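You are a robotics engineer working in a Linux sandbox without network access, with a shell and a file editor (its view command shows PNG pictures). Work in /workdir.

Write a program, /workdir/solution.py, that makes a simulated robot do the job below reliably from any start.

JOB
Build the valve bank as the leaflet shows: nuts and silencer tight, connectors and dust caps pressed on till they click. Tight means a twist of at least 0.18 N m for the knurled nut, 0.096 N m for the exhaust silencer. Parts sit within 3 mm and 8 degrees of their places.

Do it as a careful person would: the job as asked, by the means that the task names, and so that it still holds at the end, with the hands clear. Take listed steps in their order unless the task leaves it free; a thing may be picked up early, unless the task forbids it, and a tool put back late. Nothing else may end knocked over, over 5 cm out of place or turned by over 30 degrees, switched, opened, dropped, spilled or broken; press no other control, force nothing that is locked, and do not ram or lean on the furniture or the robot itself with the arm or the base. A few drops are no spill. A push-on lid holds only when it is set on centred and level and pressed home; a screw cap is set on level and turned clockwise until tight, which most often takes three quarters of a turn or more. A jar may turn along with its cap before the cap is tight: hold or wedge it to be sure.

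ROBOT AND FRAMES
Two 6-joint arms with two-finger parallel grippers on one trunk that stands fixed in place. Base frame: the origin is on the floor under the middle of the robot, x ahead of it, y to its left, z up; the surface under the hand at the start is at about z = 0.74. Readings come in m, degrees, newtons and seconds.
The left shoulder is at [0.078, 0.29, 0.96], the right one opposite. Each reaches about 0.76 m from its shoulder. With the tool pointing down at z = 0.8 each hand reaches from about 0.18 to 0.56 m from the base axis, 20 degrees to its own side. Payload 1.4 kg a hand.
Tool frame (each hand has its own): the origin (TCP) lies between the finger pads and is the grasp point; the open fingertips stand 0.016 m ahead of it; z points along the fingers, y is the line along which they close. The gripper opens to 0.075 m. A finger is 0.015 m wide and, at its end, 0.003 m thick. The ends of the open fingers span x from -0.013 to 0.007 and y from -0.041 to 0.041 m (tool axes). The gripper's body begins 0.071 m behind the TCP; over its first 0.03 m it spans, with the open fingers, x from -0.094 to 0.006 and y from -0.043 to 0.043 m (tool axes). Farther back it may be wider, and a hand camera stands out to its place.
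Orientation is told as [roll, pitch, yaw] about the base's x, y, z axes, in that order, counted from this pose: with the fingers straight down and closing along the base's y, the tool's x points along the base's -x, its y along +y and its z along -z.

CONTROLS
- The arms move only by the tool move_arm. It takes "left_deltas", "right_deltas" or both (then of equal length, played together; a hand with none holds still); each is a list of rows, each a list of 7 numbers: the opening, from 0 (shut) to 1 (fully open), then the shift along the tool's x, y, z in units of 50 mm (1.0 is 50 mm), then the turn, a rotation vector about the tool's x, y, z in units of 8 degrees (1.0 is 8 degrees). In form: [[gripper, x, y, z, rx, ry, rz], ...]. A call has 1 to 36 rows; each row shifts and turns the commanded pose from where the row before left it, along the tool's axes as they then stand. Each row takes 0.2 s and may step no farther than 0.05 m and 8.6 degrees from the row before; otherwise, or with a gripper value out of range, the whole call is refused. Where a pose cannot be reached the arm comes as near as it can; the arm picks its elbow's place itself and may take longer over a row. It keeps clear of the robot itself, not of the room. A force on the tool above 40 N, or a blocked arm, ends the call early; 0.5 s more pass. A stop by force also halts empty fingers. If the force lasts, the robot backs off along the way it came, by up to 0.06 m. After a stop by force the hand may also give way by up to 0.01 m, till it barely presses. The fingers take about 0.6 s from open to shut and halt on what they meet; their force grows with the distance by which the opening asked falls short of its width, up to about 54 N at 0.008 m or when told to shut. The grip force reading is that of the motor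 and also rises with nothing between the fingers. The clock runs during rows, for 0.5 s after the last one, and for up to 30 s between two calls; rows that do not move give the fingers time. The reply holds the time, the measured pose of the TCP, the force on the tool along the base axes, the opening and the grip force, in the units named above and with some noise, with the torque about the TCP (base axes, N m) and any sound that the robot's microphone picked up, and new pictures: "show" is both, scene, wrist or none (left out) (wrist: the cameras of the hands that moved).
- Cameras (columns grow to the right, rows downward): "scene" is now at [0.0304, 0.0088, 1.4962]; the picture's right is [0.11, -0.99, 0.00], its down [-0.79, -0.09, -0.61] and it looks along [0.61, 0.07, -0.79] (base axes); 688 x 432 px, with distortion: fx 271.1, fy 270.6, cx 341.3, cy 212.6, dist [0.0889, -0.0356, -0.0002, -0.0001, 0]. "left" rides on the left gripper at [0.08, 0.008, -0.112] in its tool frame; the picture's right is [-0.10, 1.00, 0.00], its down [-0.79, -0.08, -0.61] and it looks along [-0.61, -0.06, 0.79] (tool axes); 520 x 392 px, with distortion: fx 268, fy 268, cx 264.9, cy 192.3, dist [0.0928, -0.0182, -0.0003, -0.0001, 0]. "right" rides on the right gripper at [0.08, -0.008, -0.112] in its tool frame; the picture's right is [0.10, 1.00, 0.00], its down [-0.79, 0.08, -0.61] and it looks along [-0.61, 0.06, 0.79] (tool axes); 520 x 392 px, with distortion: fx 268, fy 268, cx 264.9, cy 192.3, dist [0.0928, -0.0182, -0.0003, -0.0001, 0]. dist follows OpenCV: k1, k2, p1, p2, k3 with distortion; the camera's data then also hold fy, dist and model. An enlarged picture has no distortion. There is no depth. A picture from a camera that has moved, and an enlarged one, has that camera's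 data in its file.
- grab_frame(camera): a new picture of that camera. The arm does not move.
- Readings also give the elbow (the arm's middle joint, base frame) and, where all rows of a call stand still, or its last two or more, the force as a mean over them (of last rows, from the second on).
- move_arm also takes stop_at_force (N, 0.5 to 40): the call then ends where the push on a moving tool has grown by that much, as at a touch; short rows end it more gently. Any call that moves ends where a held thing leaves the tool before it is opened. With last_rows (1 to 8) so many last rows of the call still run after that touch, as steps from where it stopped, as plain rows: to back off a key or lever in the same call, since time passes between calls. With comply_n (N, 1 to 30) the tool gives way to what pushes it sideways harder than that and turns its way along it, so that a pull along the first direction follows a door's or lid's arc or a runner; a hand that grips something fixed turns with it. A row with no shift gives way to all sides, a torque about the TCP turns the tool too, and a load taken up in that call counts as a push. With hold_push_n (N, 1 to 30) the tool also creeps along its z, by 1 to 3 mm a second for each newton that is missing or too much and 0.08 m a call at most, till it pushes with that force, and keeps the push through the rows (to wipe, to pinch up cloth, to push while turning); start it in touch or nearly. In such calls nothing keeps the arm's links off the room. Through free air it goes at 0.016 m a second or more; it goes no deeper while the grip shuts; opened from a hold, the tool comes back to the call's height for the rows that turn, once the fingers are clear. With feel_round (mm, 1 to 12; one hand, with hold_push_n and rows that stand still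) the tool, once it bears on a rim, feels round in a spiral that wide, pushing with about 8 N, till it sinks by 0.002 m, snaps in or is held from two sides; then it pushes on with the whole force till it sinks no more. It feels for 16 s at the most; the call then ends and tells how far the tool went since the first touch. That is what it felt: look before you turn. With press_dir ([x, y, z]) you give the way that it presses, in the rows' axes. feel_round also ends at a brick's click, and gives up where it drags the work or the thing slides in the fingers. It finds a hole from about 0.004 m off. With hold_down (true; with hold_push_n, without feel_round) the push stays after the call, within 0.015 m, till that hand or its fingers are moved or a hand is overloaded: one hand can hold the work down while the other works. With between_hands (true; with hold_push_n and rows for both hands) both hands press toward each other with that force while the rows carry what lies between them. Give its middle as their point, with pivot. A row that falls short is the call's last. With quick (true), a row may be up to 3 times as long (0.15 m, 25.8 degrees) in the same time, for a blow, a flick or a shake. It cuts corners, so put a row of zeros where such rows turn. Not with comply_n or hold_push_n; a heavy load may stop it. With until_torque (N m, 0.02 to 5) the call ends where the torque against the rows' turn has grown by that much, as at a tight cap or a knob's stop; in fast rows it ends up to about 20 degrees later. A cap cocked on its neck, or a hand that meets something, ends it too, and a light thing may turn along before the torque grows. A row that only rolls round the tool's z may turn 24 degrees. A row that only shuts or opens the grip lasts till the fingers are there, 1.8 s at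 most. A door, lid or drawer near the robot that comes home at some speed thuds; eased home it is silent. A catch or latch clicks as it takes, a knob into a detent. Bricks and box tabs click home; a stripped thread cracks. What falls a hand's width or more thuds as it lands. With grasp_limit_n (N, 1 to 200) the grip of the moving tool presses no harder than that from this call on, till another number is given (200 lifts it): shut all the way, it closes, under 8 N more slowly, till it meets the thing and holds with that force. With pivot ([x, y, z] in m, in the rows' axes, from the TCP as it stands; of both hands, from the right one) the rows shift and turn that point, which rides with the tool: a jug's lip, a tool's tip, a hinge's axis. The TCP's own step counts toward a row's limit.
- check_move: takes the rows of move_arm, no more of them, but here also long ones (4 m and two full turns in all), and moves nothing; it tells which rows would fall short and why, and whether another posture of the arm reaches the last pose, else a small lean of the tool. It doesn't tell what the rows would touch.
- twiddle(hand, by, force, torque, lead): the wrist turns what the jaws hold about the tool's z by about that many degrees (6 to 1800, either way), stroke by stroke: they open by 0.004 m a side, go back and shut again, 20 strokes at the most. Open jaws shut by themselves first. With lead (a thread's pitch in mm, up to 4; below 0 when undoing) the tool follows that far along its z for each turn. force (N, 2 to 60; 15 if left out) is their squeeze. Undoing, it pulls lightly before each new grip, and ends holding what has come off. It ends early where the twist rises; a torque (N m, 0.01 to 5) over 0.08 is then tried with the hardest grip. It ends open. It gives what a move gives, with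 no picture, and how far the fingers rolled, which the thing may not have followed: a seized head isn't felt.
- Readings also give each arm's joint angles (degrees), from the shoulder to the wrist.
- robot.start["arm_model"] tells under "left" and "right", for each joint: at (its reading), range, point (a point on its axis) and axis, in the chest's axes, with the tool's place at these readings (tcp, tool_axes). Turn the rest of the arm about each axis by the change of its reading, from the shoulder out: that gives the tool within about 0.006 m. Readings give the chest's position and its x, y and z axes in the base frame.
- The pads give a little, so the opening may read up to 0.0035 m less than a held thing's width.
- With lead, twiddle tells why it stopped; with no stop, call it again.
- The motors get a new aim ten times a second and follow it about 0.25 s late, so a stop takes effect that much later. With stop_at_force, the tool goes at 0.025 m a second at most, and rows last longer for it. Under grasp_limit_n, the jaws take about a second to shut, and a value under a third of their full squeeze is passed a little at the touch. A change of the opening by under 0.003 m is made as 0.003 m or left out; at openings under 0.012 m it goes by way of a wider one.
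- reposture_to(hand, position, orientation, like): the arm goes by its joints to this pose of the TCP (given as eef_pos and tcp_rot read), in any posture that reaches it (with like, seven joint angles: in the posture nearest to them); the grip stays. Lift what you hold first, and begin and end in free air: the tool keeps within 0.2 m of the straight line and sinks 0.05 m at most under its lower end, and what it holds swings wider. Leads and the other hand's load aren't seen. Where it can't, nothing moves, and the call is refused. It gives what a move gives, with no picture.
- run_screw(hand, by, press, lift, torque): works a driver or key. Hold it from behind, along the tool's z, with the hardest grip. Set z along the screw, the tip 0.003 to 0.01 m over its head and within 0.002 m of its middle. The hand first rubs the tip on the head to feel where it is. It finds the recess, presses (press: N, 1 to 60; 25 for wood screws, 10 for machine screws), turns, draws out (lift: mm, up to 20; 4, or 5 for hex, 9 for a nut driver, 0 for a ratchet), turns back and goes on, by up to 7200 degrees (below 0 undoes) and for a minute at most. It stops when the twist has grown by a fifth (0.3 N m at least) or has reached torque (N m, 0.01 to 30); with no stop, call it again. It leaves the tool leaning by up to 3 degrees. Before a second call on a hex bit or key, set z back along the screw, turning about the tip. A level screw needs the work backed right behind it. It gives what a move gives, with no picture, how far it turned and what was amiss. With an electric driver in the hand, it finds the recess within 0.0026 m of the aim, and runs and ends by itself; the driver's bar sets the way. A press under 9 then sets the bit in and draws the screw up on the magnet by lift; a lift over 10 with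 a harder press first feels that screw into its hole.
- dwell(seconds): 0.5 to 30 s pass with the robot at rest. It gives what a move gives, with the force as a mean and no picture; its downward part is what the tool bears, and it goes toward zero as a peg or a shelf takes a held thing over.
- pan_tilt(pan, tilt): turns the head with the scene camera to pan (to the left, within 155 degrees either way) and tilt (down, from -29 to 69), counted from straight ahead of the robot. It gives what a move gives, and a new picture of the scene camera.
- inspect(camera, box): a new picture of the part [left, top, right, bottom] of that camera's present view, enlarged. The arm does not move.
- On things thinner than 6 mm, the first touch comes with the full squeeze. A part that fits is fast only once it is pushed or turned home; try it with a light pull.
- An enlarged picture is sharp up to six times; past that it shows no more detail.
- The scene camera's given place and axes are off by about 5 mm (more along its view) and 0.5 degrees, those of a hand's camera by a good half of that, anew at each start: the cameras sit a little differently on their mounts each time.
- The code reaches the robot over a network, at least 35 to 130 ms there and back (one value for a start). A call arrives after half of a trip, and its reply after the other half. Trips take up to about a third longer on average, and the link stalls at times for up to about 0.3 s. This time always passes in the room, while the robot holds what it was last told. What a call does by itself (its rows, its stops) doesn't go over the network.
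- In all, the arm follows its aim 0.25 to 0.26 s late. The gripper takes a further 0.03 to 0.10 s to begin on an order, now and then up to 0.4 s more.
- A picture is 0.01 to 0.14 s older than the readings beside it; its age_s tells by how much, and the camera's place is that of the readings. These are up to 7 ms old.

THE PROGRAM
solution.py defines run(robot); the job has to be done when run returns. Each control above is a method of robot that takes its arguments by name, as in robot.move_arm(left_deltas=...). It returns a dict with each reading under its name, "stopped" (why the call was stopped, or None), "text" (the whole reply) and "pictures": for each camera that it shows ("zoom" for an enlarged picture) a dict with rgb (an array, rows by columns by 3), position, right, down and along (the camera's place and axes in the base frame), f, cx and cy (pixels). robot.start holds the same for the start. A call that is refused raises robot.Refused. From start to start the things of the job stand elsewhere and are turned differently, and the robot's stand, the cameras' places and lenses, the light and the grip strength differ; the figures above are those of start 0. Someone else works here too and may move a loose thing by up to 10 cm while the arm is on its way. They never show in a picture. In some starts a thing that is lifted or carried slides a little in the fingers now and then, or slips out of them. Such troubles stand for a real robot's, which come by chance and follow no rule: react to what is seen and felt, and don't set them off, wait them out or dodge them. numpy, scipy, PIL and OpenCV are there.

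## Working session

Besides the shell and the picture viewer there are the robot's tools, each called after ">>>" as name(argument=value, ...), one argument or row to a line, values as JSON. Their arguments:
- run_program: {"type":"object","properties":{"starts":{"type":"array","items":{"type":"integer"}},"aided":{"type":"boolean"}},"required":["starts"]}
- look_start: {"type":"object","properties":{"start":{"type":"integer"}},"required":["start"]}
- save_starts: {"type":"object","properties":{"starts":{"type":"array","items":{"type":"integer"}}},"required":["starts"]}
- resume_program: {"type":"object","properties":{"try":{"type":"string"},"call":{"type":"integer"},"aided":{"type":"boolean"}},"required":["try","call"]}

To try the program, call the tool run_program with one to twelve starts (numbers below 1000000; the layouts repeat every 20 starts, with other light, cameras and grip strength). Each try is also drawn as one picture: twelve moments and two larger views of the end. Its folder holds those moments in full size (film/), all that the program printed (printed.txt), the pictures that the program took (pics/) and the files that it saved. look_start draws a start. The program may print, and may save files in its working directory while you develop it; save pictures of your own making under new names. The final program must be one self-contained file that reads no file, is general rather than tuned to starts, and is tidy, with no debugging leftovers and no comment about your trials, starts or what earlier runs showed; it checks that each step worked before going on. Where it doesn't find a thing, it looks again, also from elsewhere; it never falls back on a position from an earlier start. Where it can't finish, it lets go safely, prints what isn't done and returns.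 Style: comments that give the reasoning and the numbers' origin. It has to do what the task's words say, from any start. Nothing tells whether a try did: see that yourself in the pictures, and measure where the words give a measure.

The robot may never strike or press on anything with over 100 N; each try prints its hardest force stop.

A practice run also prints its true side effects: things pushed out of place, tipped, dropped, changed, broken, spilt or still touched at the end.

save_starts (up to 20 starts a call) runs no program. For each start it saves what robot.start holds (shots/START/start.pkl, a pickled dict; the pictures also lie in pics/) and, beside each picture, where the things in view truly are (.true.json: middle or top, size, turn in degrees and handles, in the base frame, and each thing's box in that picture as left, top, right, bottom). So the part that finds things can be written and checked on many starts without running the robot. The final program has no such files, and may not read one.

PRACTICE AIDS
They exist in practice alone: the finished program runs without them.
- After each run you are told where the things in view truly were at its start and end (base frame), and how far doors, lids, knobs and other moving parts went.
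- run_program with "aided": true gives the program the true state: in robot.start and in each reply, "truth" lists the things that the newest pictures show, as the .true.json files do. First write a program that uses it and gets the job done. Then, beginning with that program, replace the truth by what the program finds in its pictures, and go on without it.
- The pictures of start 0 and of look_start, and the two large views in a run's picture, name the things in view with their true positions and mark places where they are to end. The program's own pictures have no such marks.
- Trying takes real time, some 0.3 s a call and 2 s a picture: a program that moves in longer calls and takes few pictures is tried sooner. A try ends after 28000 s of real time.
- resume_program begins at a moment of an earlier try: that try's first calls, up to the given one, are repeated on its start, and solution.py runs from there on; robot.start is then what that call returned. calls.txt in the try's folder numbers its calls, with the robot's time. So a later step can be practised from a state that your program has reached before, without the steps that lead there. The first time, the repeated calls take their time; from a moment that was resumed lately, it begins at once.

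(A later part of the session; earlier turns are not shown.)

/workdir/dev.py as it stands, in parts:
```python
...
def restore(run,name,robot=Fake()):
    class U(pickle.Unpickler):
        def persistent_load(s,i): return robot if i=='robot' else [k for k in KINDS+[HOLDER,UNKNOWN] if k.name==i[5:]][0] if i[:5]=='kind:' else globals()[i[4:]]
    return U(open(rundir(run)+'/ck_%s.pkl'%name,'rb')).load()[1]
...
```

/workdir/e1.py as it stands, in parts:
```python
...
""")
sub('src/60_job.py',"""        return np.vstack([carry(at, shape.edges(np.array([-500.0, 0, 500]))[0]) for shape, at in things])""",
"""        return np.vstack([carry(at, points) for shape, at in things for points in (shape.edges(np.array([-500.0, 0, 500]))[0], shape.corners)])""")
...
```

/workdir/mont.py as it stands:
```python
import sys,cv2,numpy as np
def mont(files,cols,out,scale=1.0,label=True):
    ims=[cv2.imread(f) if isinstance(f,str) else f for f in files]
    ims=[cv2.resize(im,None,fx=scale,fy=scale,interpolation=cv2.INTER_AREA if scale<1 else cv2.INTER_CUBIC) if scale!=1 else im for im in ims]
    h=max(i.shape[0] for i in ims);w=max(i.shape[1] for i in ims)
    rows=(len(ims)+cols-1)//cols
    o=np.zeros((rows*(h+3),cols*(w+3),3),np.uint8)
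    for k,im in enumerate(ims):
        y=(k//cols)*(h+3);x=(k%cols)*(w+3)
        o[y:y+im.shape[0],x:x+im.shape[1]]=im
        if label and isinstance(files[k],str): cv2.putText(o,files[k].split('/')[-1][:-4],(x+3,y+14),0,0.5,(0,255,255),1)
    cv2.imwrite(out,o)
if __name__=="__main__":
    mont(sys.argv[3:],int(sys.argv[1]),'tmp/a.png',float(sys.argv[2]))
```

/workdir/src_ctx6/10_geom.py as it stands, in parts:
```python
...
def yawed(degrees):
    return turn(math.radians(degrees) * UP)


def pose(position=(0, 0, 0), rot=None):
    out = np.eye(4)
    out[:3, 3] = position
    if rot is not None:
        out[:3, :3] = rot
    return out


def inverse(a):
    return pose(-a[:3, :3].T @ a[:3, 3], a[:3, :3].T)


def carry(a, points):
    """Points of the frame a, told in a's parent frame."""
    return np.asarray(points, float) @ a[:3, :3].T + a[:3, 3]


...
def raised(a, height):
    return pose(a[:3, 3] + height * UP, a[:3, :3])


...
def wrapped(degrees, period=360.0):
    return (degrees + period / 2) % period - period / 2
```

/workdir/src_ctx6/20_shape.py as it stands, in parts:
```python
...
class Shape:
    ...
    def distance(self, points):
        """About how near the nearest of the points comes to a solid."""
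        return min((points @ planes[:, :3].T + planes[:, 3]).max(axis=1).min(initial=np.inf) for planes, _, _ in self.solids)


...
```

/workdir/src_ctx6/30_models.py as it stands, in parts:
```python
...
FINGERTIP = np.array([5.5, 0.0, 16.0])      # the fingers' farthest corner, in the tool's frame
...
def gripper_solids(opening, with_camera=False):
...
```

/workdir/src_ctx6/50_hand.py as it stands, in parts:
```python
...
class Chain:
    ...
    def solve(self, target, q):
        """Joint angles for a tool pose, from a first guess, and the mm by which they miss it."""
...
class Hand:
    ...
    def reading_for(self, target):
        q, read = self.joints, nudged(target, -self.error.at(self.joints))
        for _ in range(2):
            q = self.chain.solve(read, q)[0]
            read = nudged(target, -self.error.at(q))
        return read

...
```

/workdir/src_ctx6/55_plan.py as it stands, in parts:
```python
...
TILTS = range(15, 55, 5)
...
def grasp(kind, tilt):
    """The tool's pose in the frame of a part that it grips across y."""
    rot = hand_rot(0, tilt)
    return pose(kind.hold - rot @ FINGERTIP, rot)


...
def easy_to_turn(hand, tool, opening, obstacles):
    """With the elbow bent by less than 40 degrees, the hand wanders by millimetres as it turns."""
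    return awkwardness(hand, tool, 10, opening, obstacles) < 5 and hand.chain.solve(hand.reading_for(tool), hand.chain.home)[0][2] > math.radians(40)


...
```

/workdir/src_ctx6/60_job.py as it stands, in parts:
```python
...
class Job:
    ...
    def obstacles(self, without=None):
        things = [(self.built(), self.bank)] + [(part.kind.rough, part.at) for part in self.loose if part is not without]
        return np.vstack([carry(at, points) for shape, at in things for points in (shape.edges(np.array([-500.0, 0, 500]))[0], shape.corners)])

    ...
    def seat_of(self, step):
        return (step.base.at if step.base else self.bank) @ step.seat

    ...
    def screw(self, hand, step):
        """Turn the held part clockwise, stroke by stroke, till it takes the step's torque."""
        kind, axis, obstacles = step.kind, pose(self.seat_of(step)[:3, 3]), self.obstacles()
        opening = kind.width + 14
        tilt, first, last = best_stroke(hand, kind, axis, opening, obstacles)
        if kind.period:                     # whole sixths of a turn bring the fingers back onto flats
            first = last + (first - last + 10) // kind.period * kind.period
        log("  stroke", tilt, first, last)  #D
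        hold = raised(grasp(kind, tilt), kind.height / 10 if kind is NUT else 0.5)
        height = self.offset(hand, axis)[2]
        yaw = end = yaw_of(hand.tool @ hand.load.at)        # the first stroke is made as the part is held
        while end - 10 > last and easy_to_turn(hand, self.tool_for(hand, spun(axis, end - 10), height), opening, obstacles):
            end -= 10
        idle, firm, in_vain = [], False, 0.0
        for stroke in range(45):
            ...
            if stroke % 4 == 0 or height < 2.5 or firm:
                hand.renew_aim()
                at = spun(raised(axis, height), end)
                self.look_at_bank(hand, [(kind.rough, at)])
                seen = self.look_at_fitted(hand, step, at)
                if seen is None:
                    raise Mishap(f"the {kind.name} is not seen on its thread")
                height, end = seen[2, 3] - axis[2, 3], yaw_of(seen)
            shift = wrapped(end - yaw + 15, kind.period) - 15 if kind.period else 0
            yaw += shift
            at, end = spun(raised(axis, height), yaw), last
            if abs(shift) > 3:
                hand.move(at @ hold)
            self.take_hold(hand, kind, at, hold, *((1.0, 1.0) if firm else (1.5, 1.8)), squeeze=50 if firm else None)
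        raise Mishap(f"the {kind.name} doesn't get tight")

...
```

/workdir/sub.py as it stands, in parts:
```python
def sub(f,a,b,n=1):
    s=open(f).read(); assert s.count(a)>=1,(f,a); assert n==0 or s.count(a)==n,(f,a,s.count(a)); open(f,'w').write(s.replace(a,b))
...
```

```bash
cd /workdir; cat > t60.py <<'E'
from dev import *
for run in sys.argv[1:]:
    job=restore(run,'silencer_in');step=job.steps[0];hand=step.hand;kind=step.kind
    axis=pose(job.seat_of(step)[:3,3]);obs=job.obstacles();opening=kind.width+14
    print(run,hand.side,axis[:3,3],kind.hold)
    for tilt in TILTS:
        s=''
        for yaw in range(120,-130,-10):
            tool=pose(axis[:3,3],yawed(yaw))@grasp(kind,tilt)
            near = obs[(np.linalg.norm(obs - tool[:3, 3], axis=1) < 190) & (obs[:, 2] > carry(tool, FINGERTIP)[2] + 2)]
            pts = np.vstack([carry(inverse(raised(tool, h)), near) for h in (0, 2.5, 5)])
            room = gripper_solids(round(opening), True).distance(pts)
            el=np.degrees(hand.chain.solve(hand.reading_for(tool), hand.chain.home)[0][2])
            s+=' %2.0f%s'%(min(room,9),'.' if easy_to_turn(hand,tool,opening,obs) else 'r' if room<2.8 else 'e' if el<40 else 's')
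        print(tilt,s)
    print('  ',''.join(' %3d'%y for y in range(120,-130,-10)))
E
python3 t60.py 026_start122 026_start120
```

```text
026_start122 right [ 476.89 -130.96  778.  ] [-1.5  0.   2.5]
15   4.  4.  9.  9.  9.  7.  5.  2r -0r -2r -2r -1r -0r  1r  3.  6.  4.  3.  9.  9.  9s  9s  6s  4s  2r
20   6.  9.  9.  9.  8.  6.  4.  2r -1r -2r -2r -1r -0r  1r  3.  6.  5.  1r  2r  9.  7s  4s  3s  4s  2r
25   9.  9.  9.  9.  7.  5.  3.  1r -1r -2r -2r -1r -0r  2r  4.  6.  5.  2r -3r  2r  7s -4r -5r -4r  2r
30   9s  9.  9.  9.  6.  4.  2r  0r -1r -2r -2r -1r  1r  3r  5.  7.  7.  2r -4r -3r  1r -11r -12r -11r  3s
35   9s  9.  9.  9.  6.  4.  2r  0r -1r -2r -1r -1r  2r  4.  6.  8.  9.  3. -4r -6r -6r -14r -18r -14r  1r
40   9s  9.  9.  9.  6.  4.  2r  0r -1r -2r -1r  0r  3r  5.  7.  9.  9.  4. -3r -7r -8r -14r -22r -14r -6r
45   9s  9.  9.  9.  6.  4.  2r  0r -1r -2r -1r  1r  4.  6.  8.  9.  9.  5. -2r -8r -11r -15r -22r -15r -12r
50   9s  9s  9.  9.  6.  4.  2r  0r -1r -2r -1r  2r  5.  7.  9.  9.  9.  6. -1r -8r -12r -15r -22r -15r -13r
    120 110 100  90  80  70  60  50  40  30  20  10   0 -10 -20 -30 -40 -50 -60 -70 -80 -90 -100 -110 -120
026_start120 right [ 473.41 -147.37  778.  ] [-1.5  0.   2.5]
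15   4s  4.  9.  9.  9.  7.  5.  3r -0r -2r -2r -1r -0r  1r  3.  6.  4.  3.  8.  9.  9.  9s  6s  4s  2r
20   7s  9.  9.  9.  8.  6.  4.  2r -1r -2r -2r -1r -0r  1r  3.  6.  5.  2r  2r  9.  7.  4s  3s  4s  2r
25   9s  9.  9.  9.  7.  5.  3.  1r -1r -2r -2r -1r -0r  2r  4.  6.  5.  2r -2r  2r  7s -4r -5r -4r  2r
30   9s  9.  9.  9.  6.  4.  2r  0r -1r -2r -2r -1r  1r  3r  5.  7.  7.  2r -4r -3r  1r -11r -12r -11r  3e
35   9s  9.  9.  9.  6.  4.  2r  0r -1r -2r -1r -1r  2r  4.  6.  8.  9.  3. -4r -6r -6r -14r -18r -14r  1r
40   9s  9s  9.  9.  6.  4.  2r  0r -1r -2r -1r  0r  3r  5.  7.  9.  9.  4. -3r -7r -8r -14r -22r -14r -6r
45   9s  9s  9.  9.  6.  4.  2r  0r -1r -2r -1r  1r  4.  6.  8.  9.  9.  5. -2r -8r -11r -15r -22r -15r -12r
50   9s  9s  9.  9.  6.  4.  2r  0r -1r -2r -1r  2r  5.  7.  9.  9.  9.  6. -1r -8r -12r -15r -22r -15r -13r
    120 110 100  90  80  70  60  50  40  30  20  10   0 -10 -20 -30 -40 -50 -60 -70 -80 -90 -100 -110 -120
```

```bash
cd /workdir; cat sub.py; python3 - <<'E'
from sub import *
f='src/60_job.py'
sub(f,"first = last + (first - last + 10) // kind.period * kind.period","first = last + max((first - last + 10) // kind.period, 1) * kind.period")
sub(f,"""            shift = wrapped(end - yaw + 15, kind.period) - 15 if kind.period else 0
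""","""            least = max(yaw - 45, last + 15)        # the fingers go onto flats, with some way left to turn
            shift = least + (end - least) % kind.period - yaw if kind.period else 0
""")
E
cat src/40_fit.py
```

```text
def sub(f,a,b,n=1):
    s=open(f).read(); assert s.count(a)>=1,(f,a); assert n==0 or s.count(a)==n,(f,a,s.count(a)); open(f,'w').write(s.replace(a,b))
def between(f,a,b,new):
    s=open(f).read(); assert s.count(a)==1,(f,a,s.count(a)); i=s.index(a); j=s.index(b,i+len(a)) if b else len(s); open(f,'w').write(s[:i]+new+s[j:])
# ---------------------------------------------------------------- fitting shapes to pictures

class Picture:
    """One picture with its lens. Points are told in the camera's frame (right, down, along)."""

    def __init__(self, data):
        self.rgb = np.ascontiguousarray(data["rgb"], np.uint8)
        self.height, self.width = self.rgb.shape[:2]
        self.focal = np.array([data["f"], data.get("fy", data["f"])], float)
        self.centre = np.array([data["cx"], data["cy"]]) - 0.5      # cx and cy count from the first pixel's corner
        self.k1, self.k2 = data["dist"][:2] if "dist" in data else (0.0, 0.0)
        self.camera = pose(1000 * np.array(data["position"]),
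                           tidy_rot(np.array([data["right"], data["down"], data["along"]]).T))
        self.smooth = cv2.GaussianBlur(self.rgb.astype(np.float32), (0, 0), 0.7)
        # Most pixels lie on plain surfaces, so the median gradient is the grain's.
        self.grain = float(np.median(self._contrast(self.smooth[::3, 2:] - self.smooth[::3, :-2], self.smooth[::3, 1:-1])))

    @staticmethod
    def _contrast(difference, level):
        """Colour difference, raised in the dark, where an edge of the same contrast is fainter."""
        return 10 * np.sqrt(difference ** 2 @ np.ones(3, np.float32) / (level @ np.full(3, 1 / 3, np.float32) + 20))

    def pixels(self, points):
        flat = points[..., :2] / np.maximum(points[..., 2:], 1e-6)
        r2 = np.minimum((flat ** 2).sum(axis=-1, keepdims=True), 4.0)
        return flat * (1 + self.k1 * r2 + self.k2 * r2 ** 2) * self.focal + self.centre

    def rays(self, pixels):
        bent = (np.asarray(pixels, float) - self.centre) / self.focal
        flat = bent
        for _ in range(6):
            r2 = (flat ** 2).sum(axis=-1, keepdims=True)
            flat = bent / (1 + self.k1 * r2 + self.k2 * r2 ** 2)
        return np.concatenate([flat, np.ones_like(flat[..., :1])], axis=-1)

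    def inside(self, pixels, margin=3):
        return ((pixels > margin) & (pixels < (self.width - 1 - margin, self.height - 1 - margin))).all(axis=-1)

    def box_round(self, point, span):
        """The box to enlarge for span mm across at a point; enlarging is sharp up to six times."""
        size = np.array([self.width, self.height], float)
        half = size / 2 * np.clip(span * self.focal[0] / point[2] / self.width, 1 / 6, 0.999)
        middle = np.clip(self.pixels(point), half, size - half)
        return [int(round(v)) for v in (*(middle - half), *(middle + half))]

    def colours(self, pixels):
        pixels = np.asarray(pixels, np.float32)
        flat = pixels.reshape(len(pixels), -1, 2)
        out = cv2.remap(self.smooth, flat, None, cv2.INTER_LINEAR, borderMode=cv2.BORDER_REPLICATE)
        return out.reshape(pixels.shape[:-1] + (3,))

    def profiles(self, pixels, normals, reach):
        """Edge strength across each pixel's edge, from -reach to reach, averaged over 5 px along it."""
        across = np.arange(-reach - 1, reach + 2)[None, :, None] * normals[:, None]
        along = (normals[:, ::-1] * (-1, 1))[:, None]
        colour = sum(self.colours(pixels[:, None] + across + k * along) for k in (-2, -1, 0, 1, 2)) / 5
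        return self._contrast(colour[:, 2:] - colour[:, :-2], colour[:, 1:-1])

    def nearest_edges(self, pixels, normals, reach):
        """Distance from each pixel to the likeliest edge along its normal, and that edge's weight."""
        strength = self.profiles(pixels, normals, reach + 1)
        before, here, after = strength[:, :-2], strength[:, 1:-1], strength[:, 2:]
        floor = 1.2 * self.grain + 1.5
        weight = np.where((here >= before) & (here > after) & (here > floor), 1 - (floor / np.maximum(here, floor)) ** 0.7, 0)
        offset = np.arange(-reach, reach + 1) + 0.5 * (after - before) / np.maximum(2 * here - before - after, 1e-6)
        best = np.argmax(weight * np.exp(-1.5 * np.minimum(offset / reach, 3) ** 2), axis=1)
        rows = np.arange(len(best))
        return np.clip(offset[rows, best], -reach - 1, reach + 1), weight[rows, best]


def visible_edges(picture, shape, at, blockers=()):
    """Indices of the shape's edge points that this picture shows, with all points and tangents.

    at is the shape's pose in the camera's frame; blockers are (shape, pose, margin) in front of it.
    """
    eye = inverse(at)[:3, 3]
    points, tangents = shape.edges(eye)
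    seen = carry(at, points)
    steep = np.linalg.norm(np.cross(unit(points - eye), tangents), axis=1) > 0.25     # not seen end on
    index = np.flatnonzero((seen[:, 2] > 30) & picture.inside(picture.pixels(seen)) & steep)
    for other, other_at, margin in blockers:
        back = inverse(other_at)
        index = index[~other.hides(carry(back, seen[index]), back[:3, 3], margin)]
    return index[~shape.hides(points[index], eye)], points, tangents


def edge_normals(picture, at, points, tangents):
    pixels = picture.pixels(carry(at, points))
    along = unit(picture.pixels(carry(at, points + 0.05 * tangents)) - pixels)
    return pixels, along[:, ::-1] * (1, -1)


def slide_onto(picture, shape, at, reach, blockers=(), about=(0, 0, 0)):
    """Turn the view so that the shape's edges best cover the picture's, trying all shifts up to reach mm."""
    index, points, tangents = visible_edges(picture, shape, at, blockers)
    if len(index) < 10:
        return at
    index = index[::max(1, len(index) // 500)]
    pixels, normals = edge_normals(picture, at, points[index], tangents[index])
    middle = carry(at, about)
    reach_px = reach * picture.focal[0] / middle[2]
    shrink = max(1.0, reach_px / 20)         # search on a coarser picture when the way is long
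    low = np.maximum(pixels.min(axis=0) - reach_px - 4 * shrink, 0).astype(int)
    high = (pixels.max(axis=0) + reach_px + 4 * shrink).astype(int)
    small = picture.smooth[low[1]:high[1], low[0]:high[0]]
    small = cv2.resize(small, None, fx=1 / shrink, fy=1 / shrink, interpolation=cv2.INTER_AREA)
    gx, gy = (cv2.Sobel(small, cv2.CV_32F, *order, scale=0.25) for order in ((1, 0), (0, 1)))
    span = int(reach_px / shrink) + 1
    spots = np.round((pixels - low + 0.5) / shrink - 0.5).astype(int)
    sector = np.round(np.arctan2(normals[:, 1], normals[:, 0]) / np.pi * 8).astype(int) % 8
    score = np.zeros((2 * span + 1,) * 2, np.float32)
    for k in np.unique(sector):
        c, s = math.cos(k * np.pi / 8), math.sin(k * np.pi / 8)
        # An edge counts only as far as it runs the right way, and a strong one little more than a weak one.
        match = picture._contrast(c * gx + s * gy, small) - picture._contrast(c * gy - s * gx, small)
        match = np.tanh(np.maximum(match, 0) / (2 * picture.grain + 8)).astype(np.float32)
        match = np.pad(cv2.GaussianBlur(match, (0, 0), 1.0), (span, span + 1))
        for u, v in spots[sector == k]:
            score += match[v:v + 2 * span + 1, u:u + 2 * span + 1]
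    v, u = np.unravel_index(np.argmax(score), score.shape)
    anchor = np.median(pixels, axis=0)
    a, b = unit(picture.rays([anchor, anchor + (np.array([u, v]) - span) * shrink]))
    at = nudged(at, np.r_[0, 0, 0, np.cross(a, b)], (0, 0, 0))
    return slide_onto(picture, shape, at, reach / 8, blockers, about) if shrink > 1.5 else at


class Fit:
    """A fitted pose, its covariance (steps in the camera's frame) and the share of edge points found."""

    def __init__(self, at, covariance, share, count):
        self.at, self.covariance, self.share, self.count = at, covariance, share, count

    def merit(self):
        return self.share if self.count > 30 else 0.0


def spread(shift, degrees, axes=None):
    """Inverse covariance of a pose from its standard errors along and about the given axes."""
    weights = np.diag(1 / np.r_[np.broadcast_to(shift, 3), np.radians(np.broadcast_to(degrees, 3))] ** 2)
    both = np.kron(np.eye(2), np.eye(3) if axes is None else axes)
    return both @ weights @ both.T


def fit_shape(pictures, shape, start, prior, trust, blockers=(), reaches=(6, 4, 3, 2, 2)):
    """Pose of a shape in the frame of the camera that took all the pictures.

    The pose is drawn toward prior with the inverse covariance trust. Each round matches the edge
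    points to edges within a reach (px), then solves with outliers weighted down.
    """
    at = start
    normal_matrix, found, total = trust, 0, 0
    for reach in reaches:
        matches = []
        for picture in pictures:
            index, points, tangents = visible_edges(picture, shape, at, blockers)
            if len(index):
                pixels, normals = edge_normals(picture, at, points[index], tangents[index])
                offset, weight = picture.nearest_edges(pixels, normals, reach)
                matches.append((picture, points[index], normals, pixels + offset[:, None] * normals, weight))
        for _ in range(3):
            normal_matrix, pull, found, total = trust.copy(), trust @ gap(at, prior), 0, 0
            for picture, points, normals, targets, weight in matches:
                seen = carry(at, points)
                pixels = picture.pixels(seen)
                error = ((targets - pixels) * normals).sum(axis=1)
                slope = np.stack([((picture.pixels(seen + 0.01 * e) - pixels) * normals).sum(axis=1) / 0.01
                                  for e in np.eye(3)], axis=1)
                jacobian = np.c_[slope, np.cross(seen - at[:3, 3], slope)]
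                # An edge is good to 0.3 px and the model to 0.06 mm; neighbours share their errors,
                # so some eight points count as one.
                variance = 0.3 ** 2 + (0.06 * picture.focal[0] / seen[:, 2]) ** 2
                w = weight / (1 + error ** 2 / (variance + (reach / 4) ** 2)) ** 2 / variance / 8
                normal_matrix += jacobian.T @ (w[:, None] * jacobian)
                pull += jacobian.T @ (w * error)
                found += np.count_nonzero((weight > 0.1) & (error ** 2 < 6 * variance))
                total += len(error)
            at = nudged(at, np.linalg.solve(normal_matrix, pull))
    return Fit(at, np.linalg.inv(normal_matrix), found / max(total, 1), total)


def search_shape(picture, shape, prior, covariance, blockers=(), enough=0.7):
    """Fit a shape from a rough pose: where it is expected and, unless that fits well, wherever it could be."""
    trust = np.linalg.inv(covariance)
    sideways = math.sqrt(np.linalg.eigvalsh(covariance[:2, :2])[-1])
    best = None
    if sideways < 1.5:
        best = fit_shape([picture], shape, prior, prior, trust, blockers)
    twist = math.sqrt(covariance[5, 5])
    for roll in (0, 1, -1, 2, -2) if twist > 0.015 else (0,):
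        if best and best.share > enough:
            break
        start = slide_onto(picture, shape, nudged(prior, np.r_[0, 0, 0, 0, 0, roll * twist]), 4 + 3 * sideways, blockers)
        for reaches in ((12, 10, 8, 6, 4, 3, 2, 2), (5, 4, 3, 2)):
            fit = fit_shape([picture], shape, start, prior, trust / 2, blockers, reaches)
            fit = fit_shape([picture], shape, fit.at, prior, trust, blockers, reaches=(2,))
            if not best or fit.share > best.share:
                best = fit
            if best.share > enough:
                break
    return best


def search_leaning(picture, shape, prior, blockers, round_part):
    """Fit a part that may have tipped by up to some 25 degrees, and shifted by some millimetres."""
    axes = prior[:3, :3]
    trust = spread(4, (15, 15, 0.01 if round_part else 8), axes)
    fits = []
    for lean, count in ((0, 1), (9, 6), (20, 10)):
        for angle in np.arange(count) * 2 * np.pi / count:
            tip = axes @ np.radians((lean * math.cos(angle), lean * math.sin(angle), 0))
            start = slide_onto(picture, shape, nudged(prior, np.r_[0, 0, 0, tip]), 14, blockers)
            fits.append(fit_shape([picture], shape, start, prior, trust, blockers, reaches=(12, 10, 8, 6, 4, 3, 2, 2)))
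        if max(map(Fit.merit, fits)) > 0.8:
            break
    return max(fits, key=Fit.merit)
```

```bash
cd /workdir; cat src/45_find.py
```

```text
# ---------------------------------------------------------------- the kinds of part

class Kind:
    """What the robot knows of a kind of part. Its frame has the origin in the middle of its underside."""

    def __init__(self, name, make, height, width, top, hold=(0, 0, 0), squeeze=0, rests=(), grips=(),
                 period=0, stand=0.0, pitch=0.0, black=()):
        self.name = name
        self.shape, self.rough = make(0.6 if height < 29 else 0.9), make(1.5)
        self.height, self.width = height, width
        self.top = top                          # rings of colour on its top: (inner, outer radius, colour)
        self.hold = np.array(hold, float)       # where the fingertips grip it to fit it
        self.squeeze = squeeze                  # newtons
        self.rests = unit(np.array([-UP, *rests], float))       # its sides that can face down
        self.grips = grips                      # to turn it over: (point between the pads, closing axis, width)
        self.period = period                    # degrees after which it looks the same; 0 if round
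        self.stand = stand                      # height of its origin over the board
        self.pitch = pitch                      # of its thread
        self.black = np.reshape(black, (-1, 3))    # places on it that are black and tell its front from its back
        self.middle = np.array([0, 0, height / 2])

    def overturned(self, at):
        return at @ pose(2 * self.middle, np.diag([1, -1, -1]))

    def resting(self, down, yaw, spot):
        """Its pose when it lies on a spot with this side down."""
        rot = yawed(yaw) @ turn(math.acos(-down[2]) * unit(np.cross(UP, down) + (1e-9, 0, 0)))
        points = self.rough.points @ rot.T
        return pose(spot - np.r_[points.mean(axis=0)[:2], points[:, 2].min()], rot)


FLANK = (0, 1, 0)
FACES = [FLANK, (0, -1, 0), (1, 0, 0), (-1, 0, 0), UP]


def round_grips(height, width):
    return [((0, 0, height / 2), 0, width), ((0, 0, height / 2), 2, height)]


def washer(name, radius, height, bore, squeeze, colour, pitch=0.0):
    return Kind(name, lambda step: washer_shape(step, radius, height, bore), height, 2 * radius,
                [(0, bore - 1.5, "shade"), (bore + 2, radius - 2, colour)],
                (-1.5, 0, 2.2), squeeze, [FLANK], round_grips(height, 2 * radius), pitch=pitch)


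def coil(colour):
    return Kind(colour + " coil", coil_shape, 42, 36, [(0, 3.5, "shade"), (6.5, 9, "grey"), (12, 16, colour)],
                (4, 0, 22), 30, FACES, [((17, 0, 17), 0, 70), ((6, 0, 21), 1, 36), ((9, 0, 21), 2, 42)], period=360)


SILENCER = Kind("silencer", silencer_shape, 28, 18.25, [(0, 4, "brown")], (-1.5, 0, 2.5), 20,
                [(0, 1, 0.15)], [((0, 0, 18), 0, 14), ((0, 0, 10), 2, 36)], period=60, stand=10, pitch=1.0)
CAP = Kind("dust cap", cap_shape, 14, 18, [(0, 7, "yellow")], (-1.5, 0, 3), 20, [FLANK, UP], round_grips(14, 18))
SPACER = washer("spacer", 14, 9, 5.3, 20, "steel")
COILS = [coil(colour) for colour in ("black", "blue", "green")]     # from the left, as on the leaflet
RING = washer("seal ring", 12.5, 8, 5.3, 10, "red")
NUT = washer("nut", 13, 13, 4.3, 25, "brass", pitch=1.25)
CONNECTOR = Kind("connector", connector_shape, 30, 28, [(0, 2.5, "orange"), (6, 11, "grey")], (0, 0, 17), 45,
                 FACES, [((6, 0, 17), 0, 40), ((0, 0, 15), 1, 28), ((0, 0, 15), 2, 30)], period=360,
                 black=[(x, 6.5 * math.cos(a), 17 + 6.5 * math.sin(a)) for x in (19, 22, 25) for a in np.arange(0, 6.2, 0.4)])
# These two are only in the way: the silencer's holder, and whatever lies about unrecognised.
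HOLDER = Kind("holder", holder_shape, 10, 28, [(0, 12, "black")], period=90)
UNKNOWN = Kind("unknown thing", lambda step: washer_shape(step, 11, 18, 5), 18, 22, [])
KINDS = [SILENCER, CAP, SPACER, *COILS, RING, NUT, CONNECTOR]


class Part:
    def __init__(self, kind, at, strayed=False):
        self.kind, self.at = kind, at
        self.strayed = strayed                  # it has left its place, so it may lie any way up and on anything
        self.width = kind.width                 # across the grip


# ---------------------------------------------------------------- finding the parts from the head

# Hue (degrees), saturation and value, with the block's top taken as white. The ranges lie round
# what the head camera showed in several lights.
ANY = (-999, 999)
COLOURS = {
    "bench": ((155, 195), (0.2, 1), (0.2, 0.8)),
    "board": (ANY, (0, 0.2), (0.3, 9)),         # with the shadows on it
    "shade": (ANY, ANY, (0, 0.55)),
    "black": (ANY, (0, 0.45), (0, 0.42)),
    "grey": (ANY, (0, 0.22), (0.45, 0.88)),
    "steel": (ANY, (0, 0.2), (0.8, 1.25)),
    "red": ((-15, 14), (0.5, 1), (0.5, 9)),
    "orange": ((15, 36), (0.45, 1), (0.8, 9)),
    "brown": ((18, 37), (0.45, 1), (0.35, 1)),
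    "brass": ((35, 47), (0.5, 0.78), (0.68, 1.08)),
    "yellow": ((43, 58), (0.7, 1), (0.92, 9)),
    "green": ((115, 153), (0.38, 1), (0.45, 9)),
    "blue": ((205, 240), (0.45, 1), (0.55, 9)),
}


def to_hsv(rgb):
    hsv = cv2.cvtColor(np.float32(rgb).reshape(1, -1, 3), cv2.COLOR_RGB2HSV).reshape(rgb.shape)
    hsv[..., 0] = wrapped(hsv[..., 0] - 120) + 120          # keep the reds together
    return hsv


def has_colour(hsv, name):
    return np.all([(hsv[..., k] >= low) & (hsv[..., k] <= high) for k, (low, high) in enumerate(COLOURS[name])], axis=0)


def coverage(picture, shape, at, blockers=(), reach=2):
    """How well the shape's edges lie on edges of the picture, to within reach px: 0 to 1."""
    index, points, tangents = visible_edges(picture, shape, at, blockers)
    if len(index) < 20:
        return 0.0
    offset, weight = picture.nearest_edges(*edge_normals(picture, at, points[index], tangents[index]), reach)
    return float(np.mean(weight * np.exp(-2 * (offset / reach) ** 2)))


class Head:
    """The scene camera. The bank defines the room: the camera is placed by where it sees the bank."""

    # Pan and tilt. The first puts the bench, from 0.25 to 0.75 m ahead, in the middle of the view.
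    POSES = [(0.0, 56.0), (0.0, 48.0), (12.0, 56.0), (-12.0, 56.0)]
    BANK_AREA = (510.0, 0.0, BLOCK_Z)

    def __init__(self, robot, pan, tilt):
        self.robot = robot
        self.lens = Picture(robot.pan_tilt(pan=pan, tilt=tilt)["pictures"]["scene"])
        self.camera = self.lens.camera
        self.white = None

    def tile(self, point, span=500):
        box = self.lens.box_round(carry(inverse(self.camera), point), span)
        return Picture(self.robot.inspect(camera="scene", box=box)["pictures"]["zoom"])

    def find_bank(self):
        """The bank's pose, or None. It is bolted level, so its fitted height and lean correct the camera."""
        shape, back = bank_shape(2.0), inverse(self.lens.camera)
        doubt = np.linalg.inv(spread((35, 35, 7), (0.6, 0.6, 5), back[:3, :3]))
        for shift in ((0, 0, 0), (0, 130, 0), (0, -130, 0), (-100, 0, 0), (100, 0, 0)):
            guess = pose(np.add(self.BANK_AREA, shift))
            picture = self.tile(guess[:3, 3])
            fit = search_shape(picture, shape, back @ guess, doubt)
            if fit.share > 0.6:
                seen = picture.camera @ fit.at
                bank = pose((*seen[:2, 3], BLOCK_Z), yawed(yaw_of(seen)))
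                self.camera = bank @ inverse(fit.at)
                bare = [(x, y, 0) for x in (-25, -15) for y in (-100, -40, -32, 32, 40, 98)]
                self.white = np.median(picture.colours(picture.pixels(carry(fit.at, bare))), axis=0)
                return bank
        return None

    def survey(self, kinds, built, bank):
        """A list of Part: those of these kinds that stand upright on the bench, and unknown things."""
        found, odd, eye = [], [], self.camera[:3, 3]
        known = Shape().add(built, bank).add(Shape().lathe([(5.3, 0), (5.3, 3)], *EXHAUST), bank)
        for x, y in [(x, y) for x in (390, 600) for y in (340, 0, -340)]:
            picture = self.tile((x, y, MAT_Z))
            hsv = to_hsv(picture.smooth / self.white)
            odd.append(self.odd_points(picture, hsv, bank))
            for kind in kinds:
                found += [self.examine(picture, kind, top) for top in self.tops(picture, hsv, kind)
                          if self.in_reach(top) and not known.hides(top[None], eye, 3.0)[0]]
        parts = []
        # Tiles overlap, and a piece of one thing may pass for another: the best sighting stands.
        # True sightings found 0.59 or more of their edges, false ones 0.4; a plain box is more easily mistaken.
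        for rating, part in sorted(found, key=lambda entry: (entry[1].kind is HOLDER, -entry[0])):
            if rating > (0.72 if part.kind is HOLDER else 0.5) and not known.hides(carry(part.at, [part.kind.middle]), eye, 1.0)[0]:
                parts.append(part)
                known.add(part.kind.rough, part.at)
                if part.kind is SILENCER:       # its holder, turned any way
                    known.add(Shape().lathe([(19, -10), (19, 0)]), part.at)
        odd = np.unique(2 * np.round(np.vstack(odd) / 2), axis=0)           # one point for every 2 x 2 mm
        odd = odd[self.in_reach(odd) & ~known.hides(odd, eye, 5.0)]
        self.odd = odd  #D
        while len(odd):
            crowd = cKDTree(odd).query_ball_point(odd, 12, return_length=True)
            if crowd.max() < 35:            # half of what a dust cap covers
                break
            away = np.linalg.norm(odd - odd[crowd.argmax()], axis=1)
            x, y, z = odd[away < 28].mean(axis=0)
            parts.append(Part(UNKNOWN, pose((x, y, MAT_Z if z < BLOCK_Z else BLOCK_Z)), strayed=True))
            parts[-1].crowd = crowd.max()  #D
            odd = odd[away > 45]
        return parts

    @staticmethod
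    def in_reach(points):
        """Within 625 mm of the nearer shoulder, and on the bench."""
        x, y = points[..., 0], np.abs(points[..., 1])
        return (np.hypot(x - 78, y - 290) < 625) & (x > 220) & (y < 540)

    def odd_points(self, picture, hsv, bank):
        """Points on bench or block that show a foreign colour, or a sharp edge that is not a board's rim."""
        bench = has_colour(hsv, "bench")
        foreign = cv2.morphologyEx(np.uint8(~bench & ~has_colour(hsv, "board")), cv2.MORPH_OPEN, np.ones((7, 7)))
        edge = np.hypot(*(cv2.Sobel(hsv[..., 2], cv2.CV_32F, *order, scale=0.125) for order in ((1, 0), (0, 1)))) > 0.035
        rows, columns = np.nonzero(foreign | edge & ~cv2.dilate(np.uint8(bench), np.ones((15, 15))))
        rays = picture.rays(np.c_[columns, rows]) @ self.camera[:3, :3].T
        low, high = (self.camera[:3, 3] + rays * (z - self.camera[2, 3]) / rays[:, 2:] for z in (MAT_Z, BLOCK_Z + 6))
        on_block = (np.abs(carry(inverse(bank), high)[:, :2] - (-13, -20)) < (36, 120)).all(axis=1)
        return np.where(on_block[:, None], high, low)

    def tops(self, picture, hsv, kind):
        """Places where the kind's rings of colour show, in a map of the plane of its top at 1 mm a pixel."""
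        z = MAT_Z + kind.stand + kind.height
        frame = np.array([(0, 0), (1, 0), (1, 1), (0, 1)]) * (picture.width, picture.height)
        rays = picture.rays(frame) @ self.camera[:3, :3].T
        corners = self.camera[:2, 3] + rays[:, :2] * (z - self.camera[2, 3]) / rays[:, 2:]
        low = corners.min(axis=0)
        size = tuple(int(v) for v in np.minimum(corners.max(axis=0) - low, 1000))
        warp = cv2.getPerspectiveTransform(np.float32(frame), np.float32(corners - low))
        radius = np.hypot(*np.mgrid[-17:18, -17:18])
        score = 1.0
        for inner, outer, colour in kind.top:
            ring = np.float32((radius >= inner) & (radius <= outer))
            score *= cv2.filter2D(cv2.warpPerspective(np.float32(has_colour(hsv, colour)), warp, size), -1, ring / ring.sum())
        score = cv2.GaussianBlur(score, (0, 0), 1.0)
        while score.max() > 0.4:
            row, column = np.unravel_index(np.argmax(score), score.shape)
            yield np.array([low[0] + column, low[1] + row, z])
            score[max(row - 18, 0):row + 19, max(column - 18, 0):column + 19] = 0

    def examine(self, picture, kind, top):
        """The best fit of the kind standing under this top: the share of its edges found, and the part."""
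        back = inverse(self.camera)
        trust = spread(3, (2, 2, 6 if kind.period else 0.5), back[:3, :3])
        guesses = [back @ pose(top - kind.height * UP, yawed(yaw)) for yaw in np.arange(0, kind.period or 1, 4)]
        guesses.sort(key=lambda at: -coverage(picture, kind.rough, at) - self.blackness(picture, kind, at))
        fits = [fit_shape([picture], kind.rough, slide_onto(picture, kind.rough, at, 12), at, trust, reaches=(6, 5, 4, 3, 2, 2))
                for at in guesses[:6]]
        best = max(fits, key=lambda fit: fit.share + self.blackness(picture, kind, fit.at))
        seen = self.camera @ best.at
        whole = picture.inside(picture.pixels(carry(best.at, kind.rough.points))).all()
        return best.share * whole, Part(kind, pose((*seen[:2, 3], MAT_Z + kind.stand), yawed(yaw_of(seen))))

    def blackness(self, picture, kind, at):
        """A bonus of up to 0.3 for a pose that puts the kind's black places on black."""
        shown = kind.black[~kind.rough.hides(kind.black, inverse(at)[:3, 3], -2.0)]
        if not len(shown):
            return 0.0
        return 0.3 * has_colour(to_hsv(picture.colours(picture.pixels(carry(at, shown))) / self.white), "black").mean()


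def identify(picture, kind, back, spot, blockers):
    """The fit of a part that lies, any way up, within 20 mm and its own height of a spot. back leads from the room to the camera."""
    centre, up = kind.rough.points.mean(axis=0), back[:3, 2]

    def slid(at):           # over the surface that it lies on, to where it best covers the picture's edges
        for reach in (20 + kind.height, 10):
            old, ray = carry(at, centre), carry(slide_onto(picture, kind.rough, at, reach, blockers, centre), centre)
            at = nudged(at, np.r_[ray * (old @ up) / (ray @ up) - old, 0, 0, 0])
        return at

    def merit(fit):         # a side with few edges fits many things, so it is the edges found that count, less those missed
        return fit.count * (fit.share - 0.45)

    fits = []
    for down in kind.rests:
        guesses = [slid(back @ kind.resting(down, yaw, spot)) for yaw in range(0, 360 if abs(down[2]) < 0.5 else kind.period or 1, 9)]
        for at in sorted(guesses, key=lambda at: -coverage(picture, kind.rough, at, blockers, 6))[:6]:
            trust = spread(5, (6, 6, 6 if kind.period else 0.01), at[:3, :3])
            fits.append((fit_shape([picture], kind.shape, at, at, trust, blockers, reaches=(12, 10, 8, 6, 4, 3, 2, 2)), at))
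    fits.sort(key=lambda entry: -merit(entry[0]))
    if fits[0][0].share < 0.75:     # it may lean on a board's edge
        fits += [(search_leaning(picture, kind.shape, at, blockers, not kind.period), at) for _, at in fits[:2]]
    identify.fits = [fit for fit, _ in fits]  #D
    return max((fit for fit, _ in fits), key=merit)


def coil_by_colour(picture, at):
    """Which of the coils this is. Red is over 0.7 of the strongest colour on the black one, and under 0.45 on the others."""
    body = list(itertools.product((-9, 0, 9), (-9, 0, 9), (12, 21, 30)))
    red, green, blue = np.median(picture.colours(picture.pixels(carry(at, body))), axis=0)
    return COILS[0 if red > 0.6 * max(green, blue) else 1 if blue > green else 2]
```

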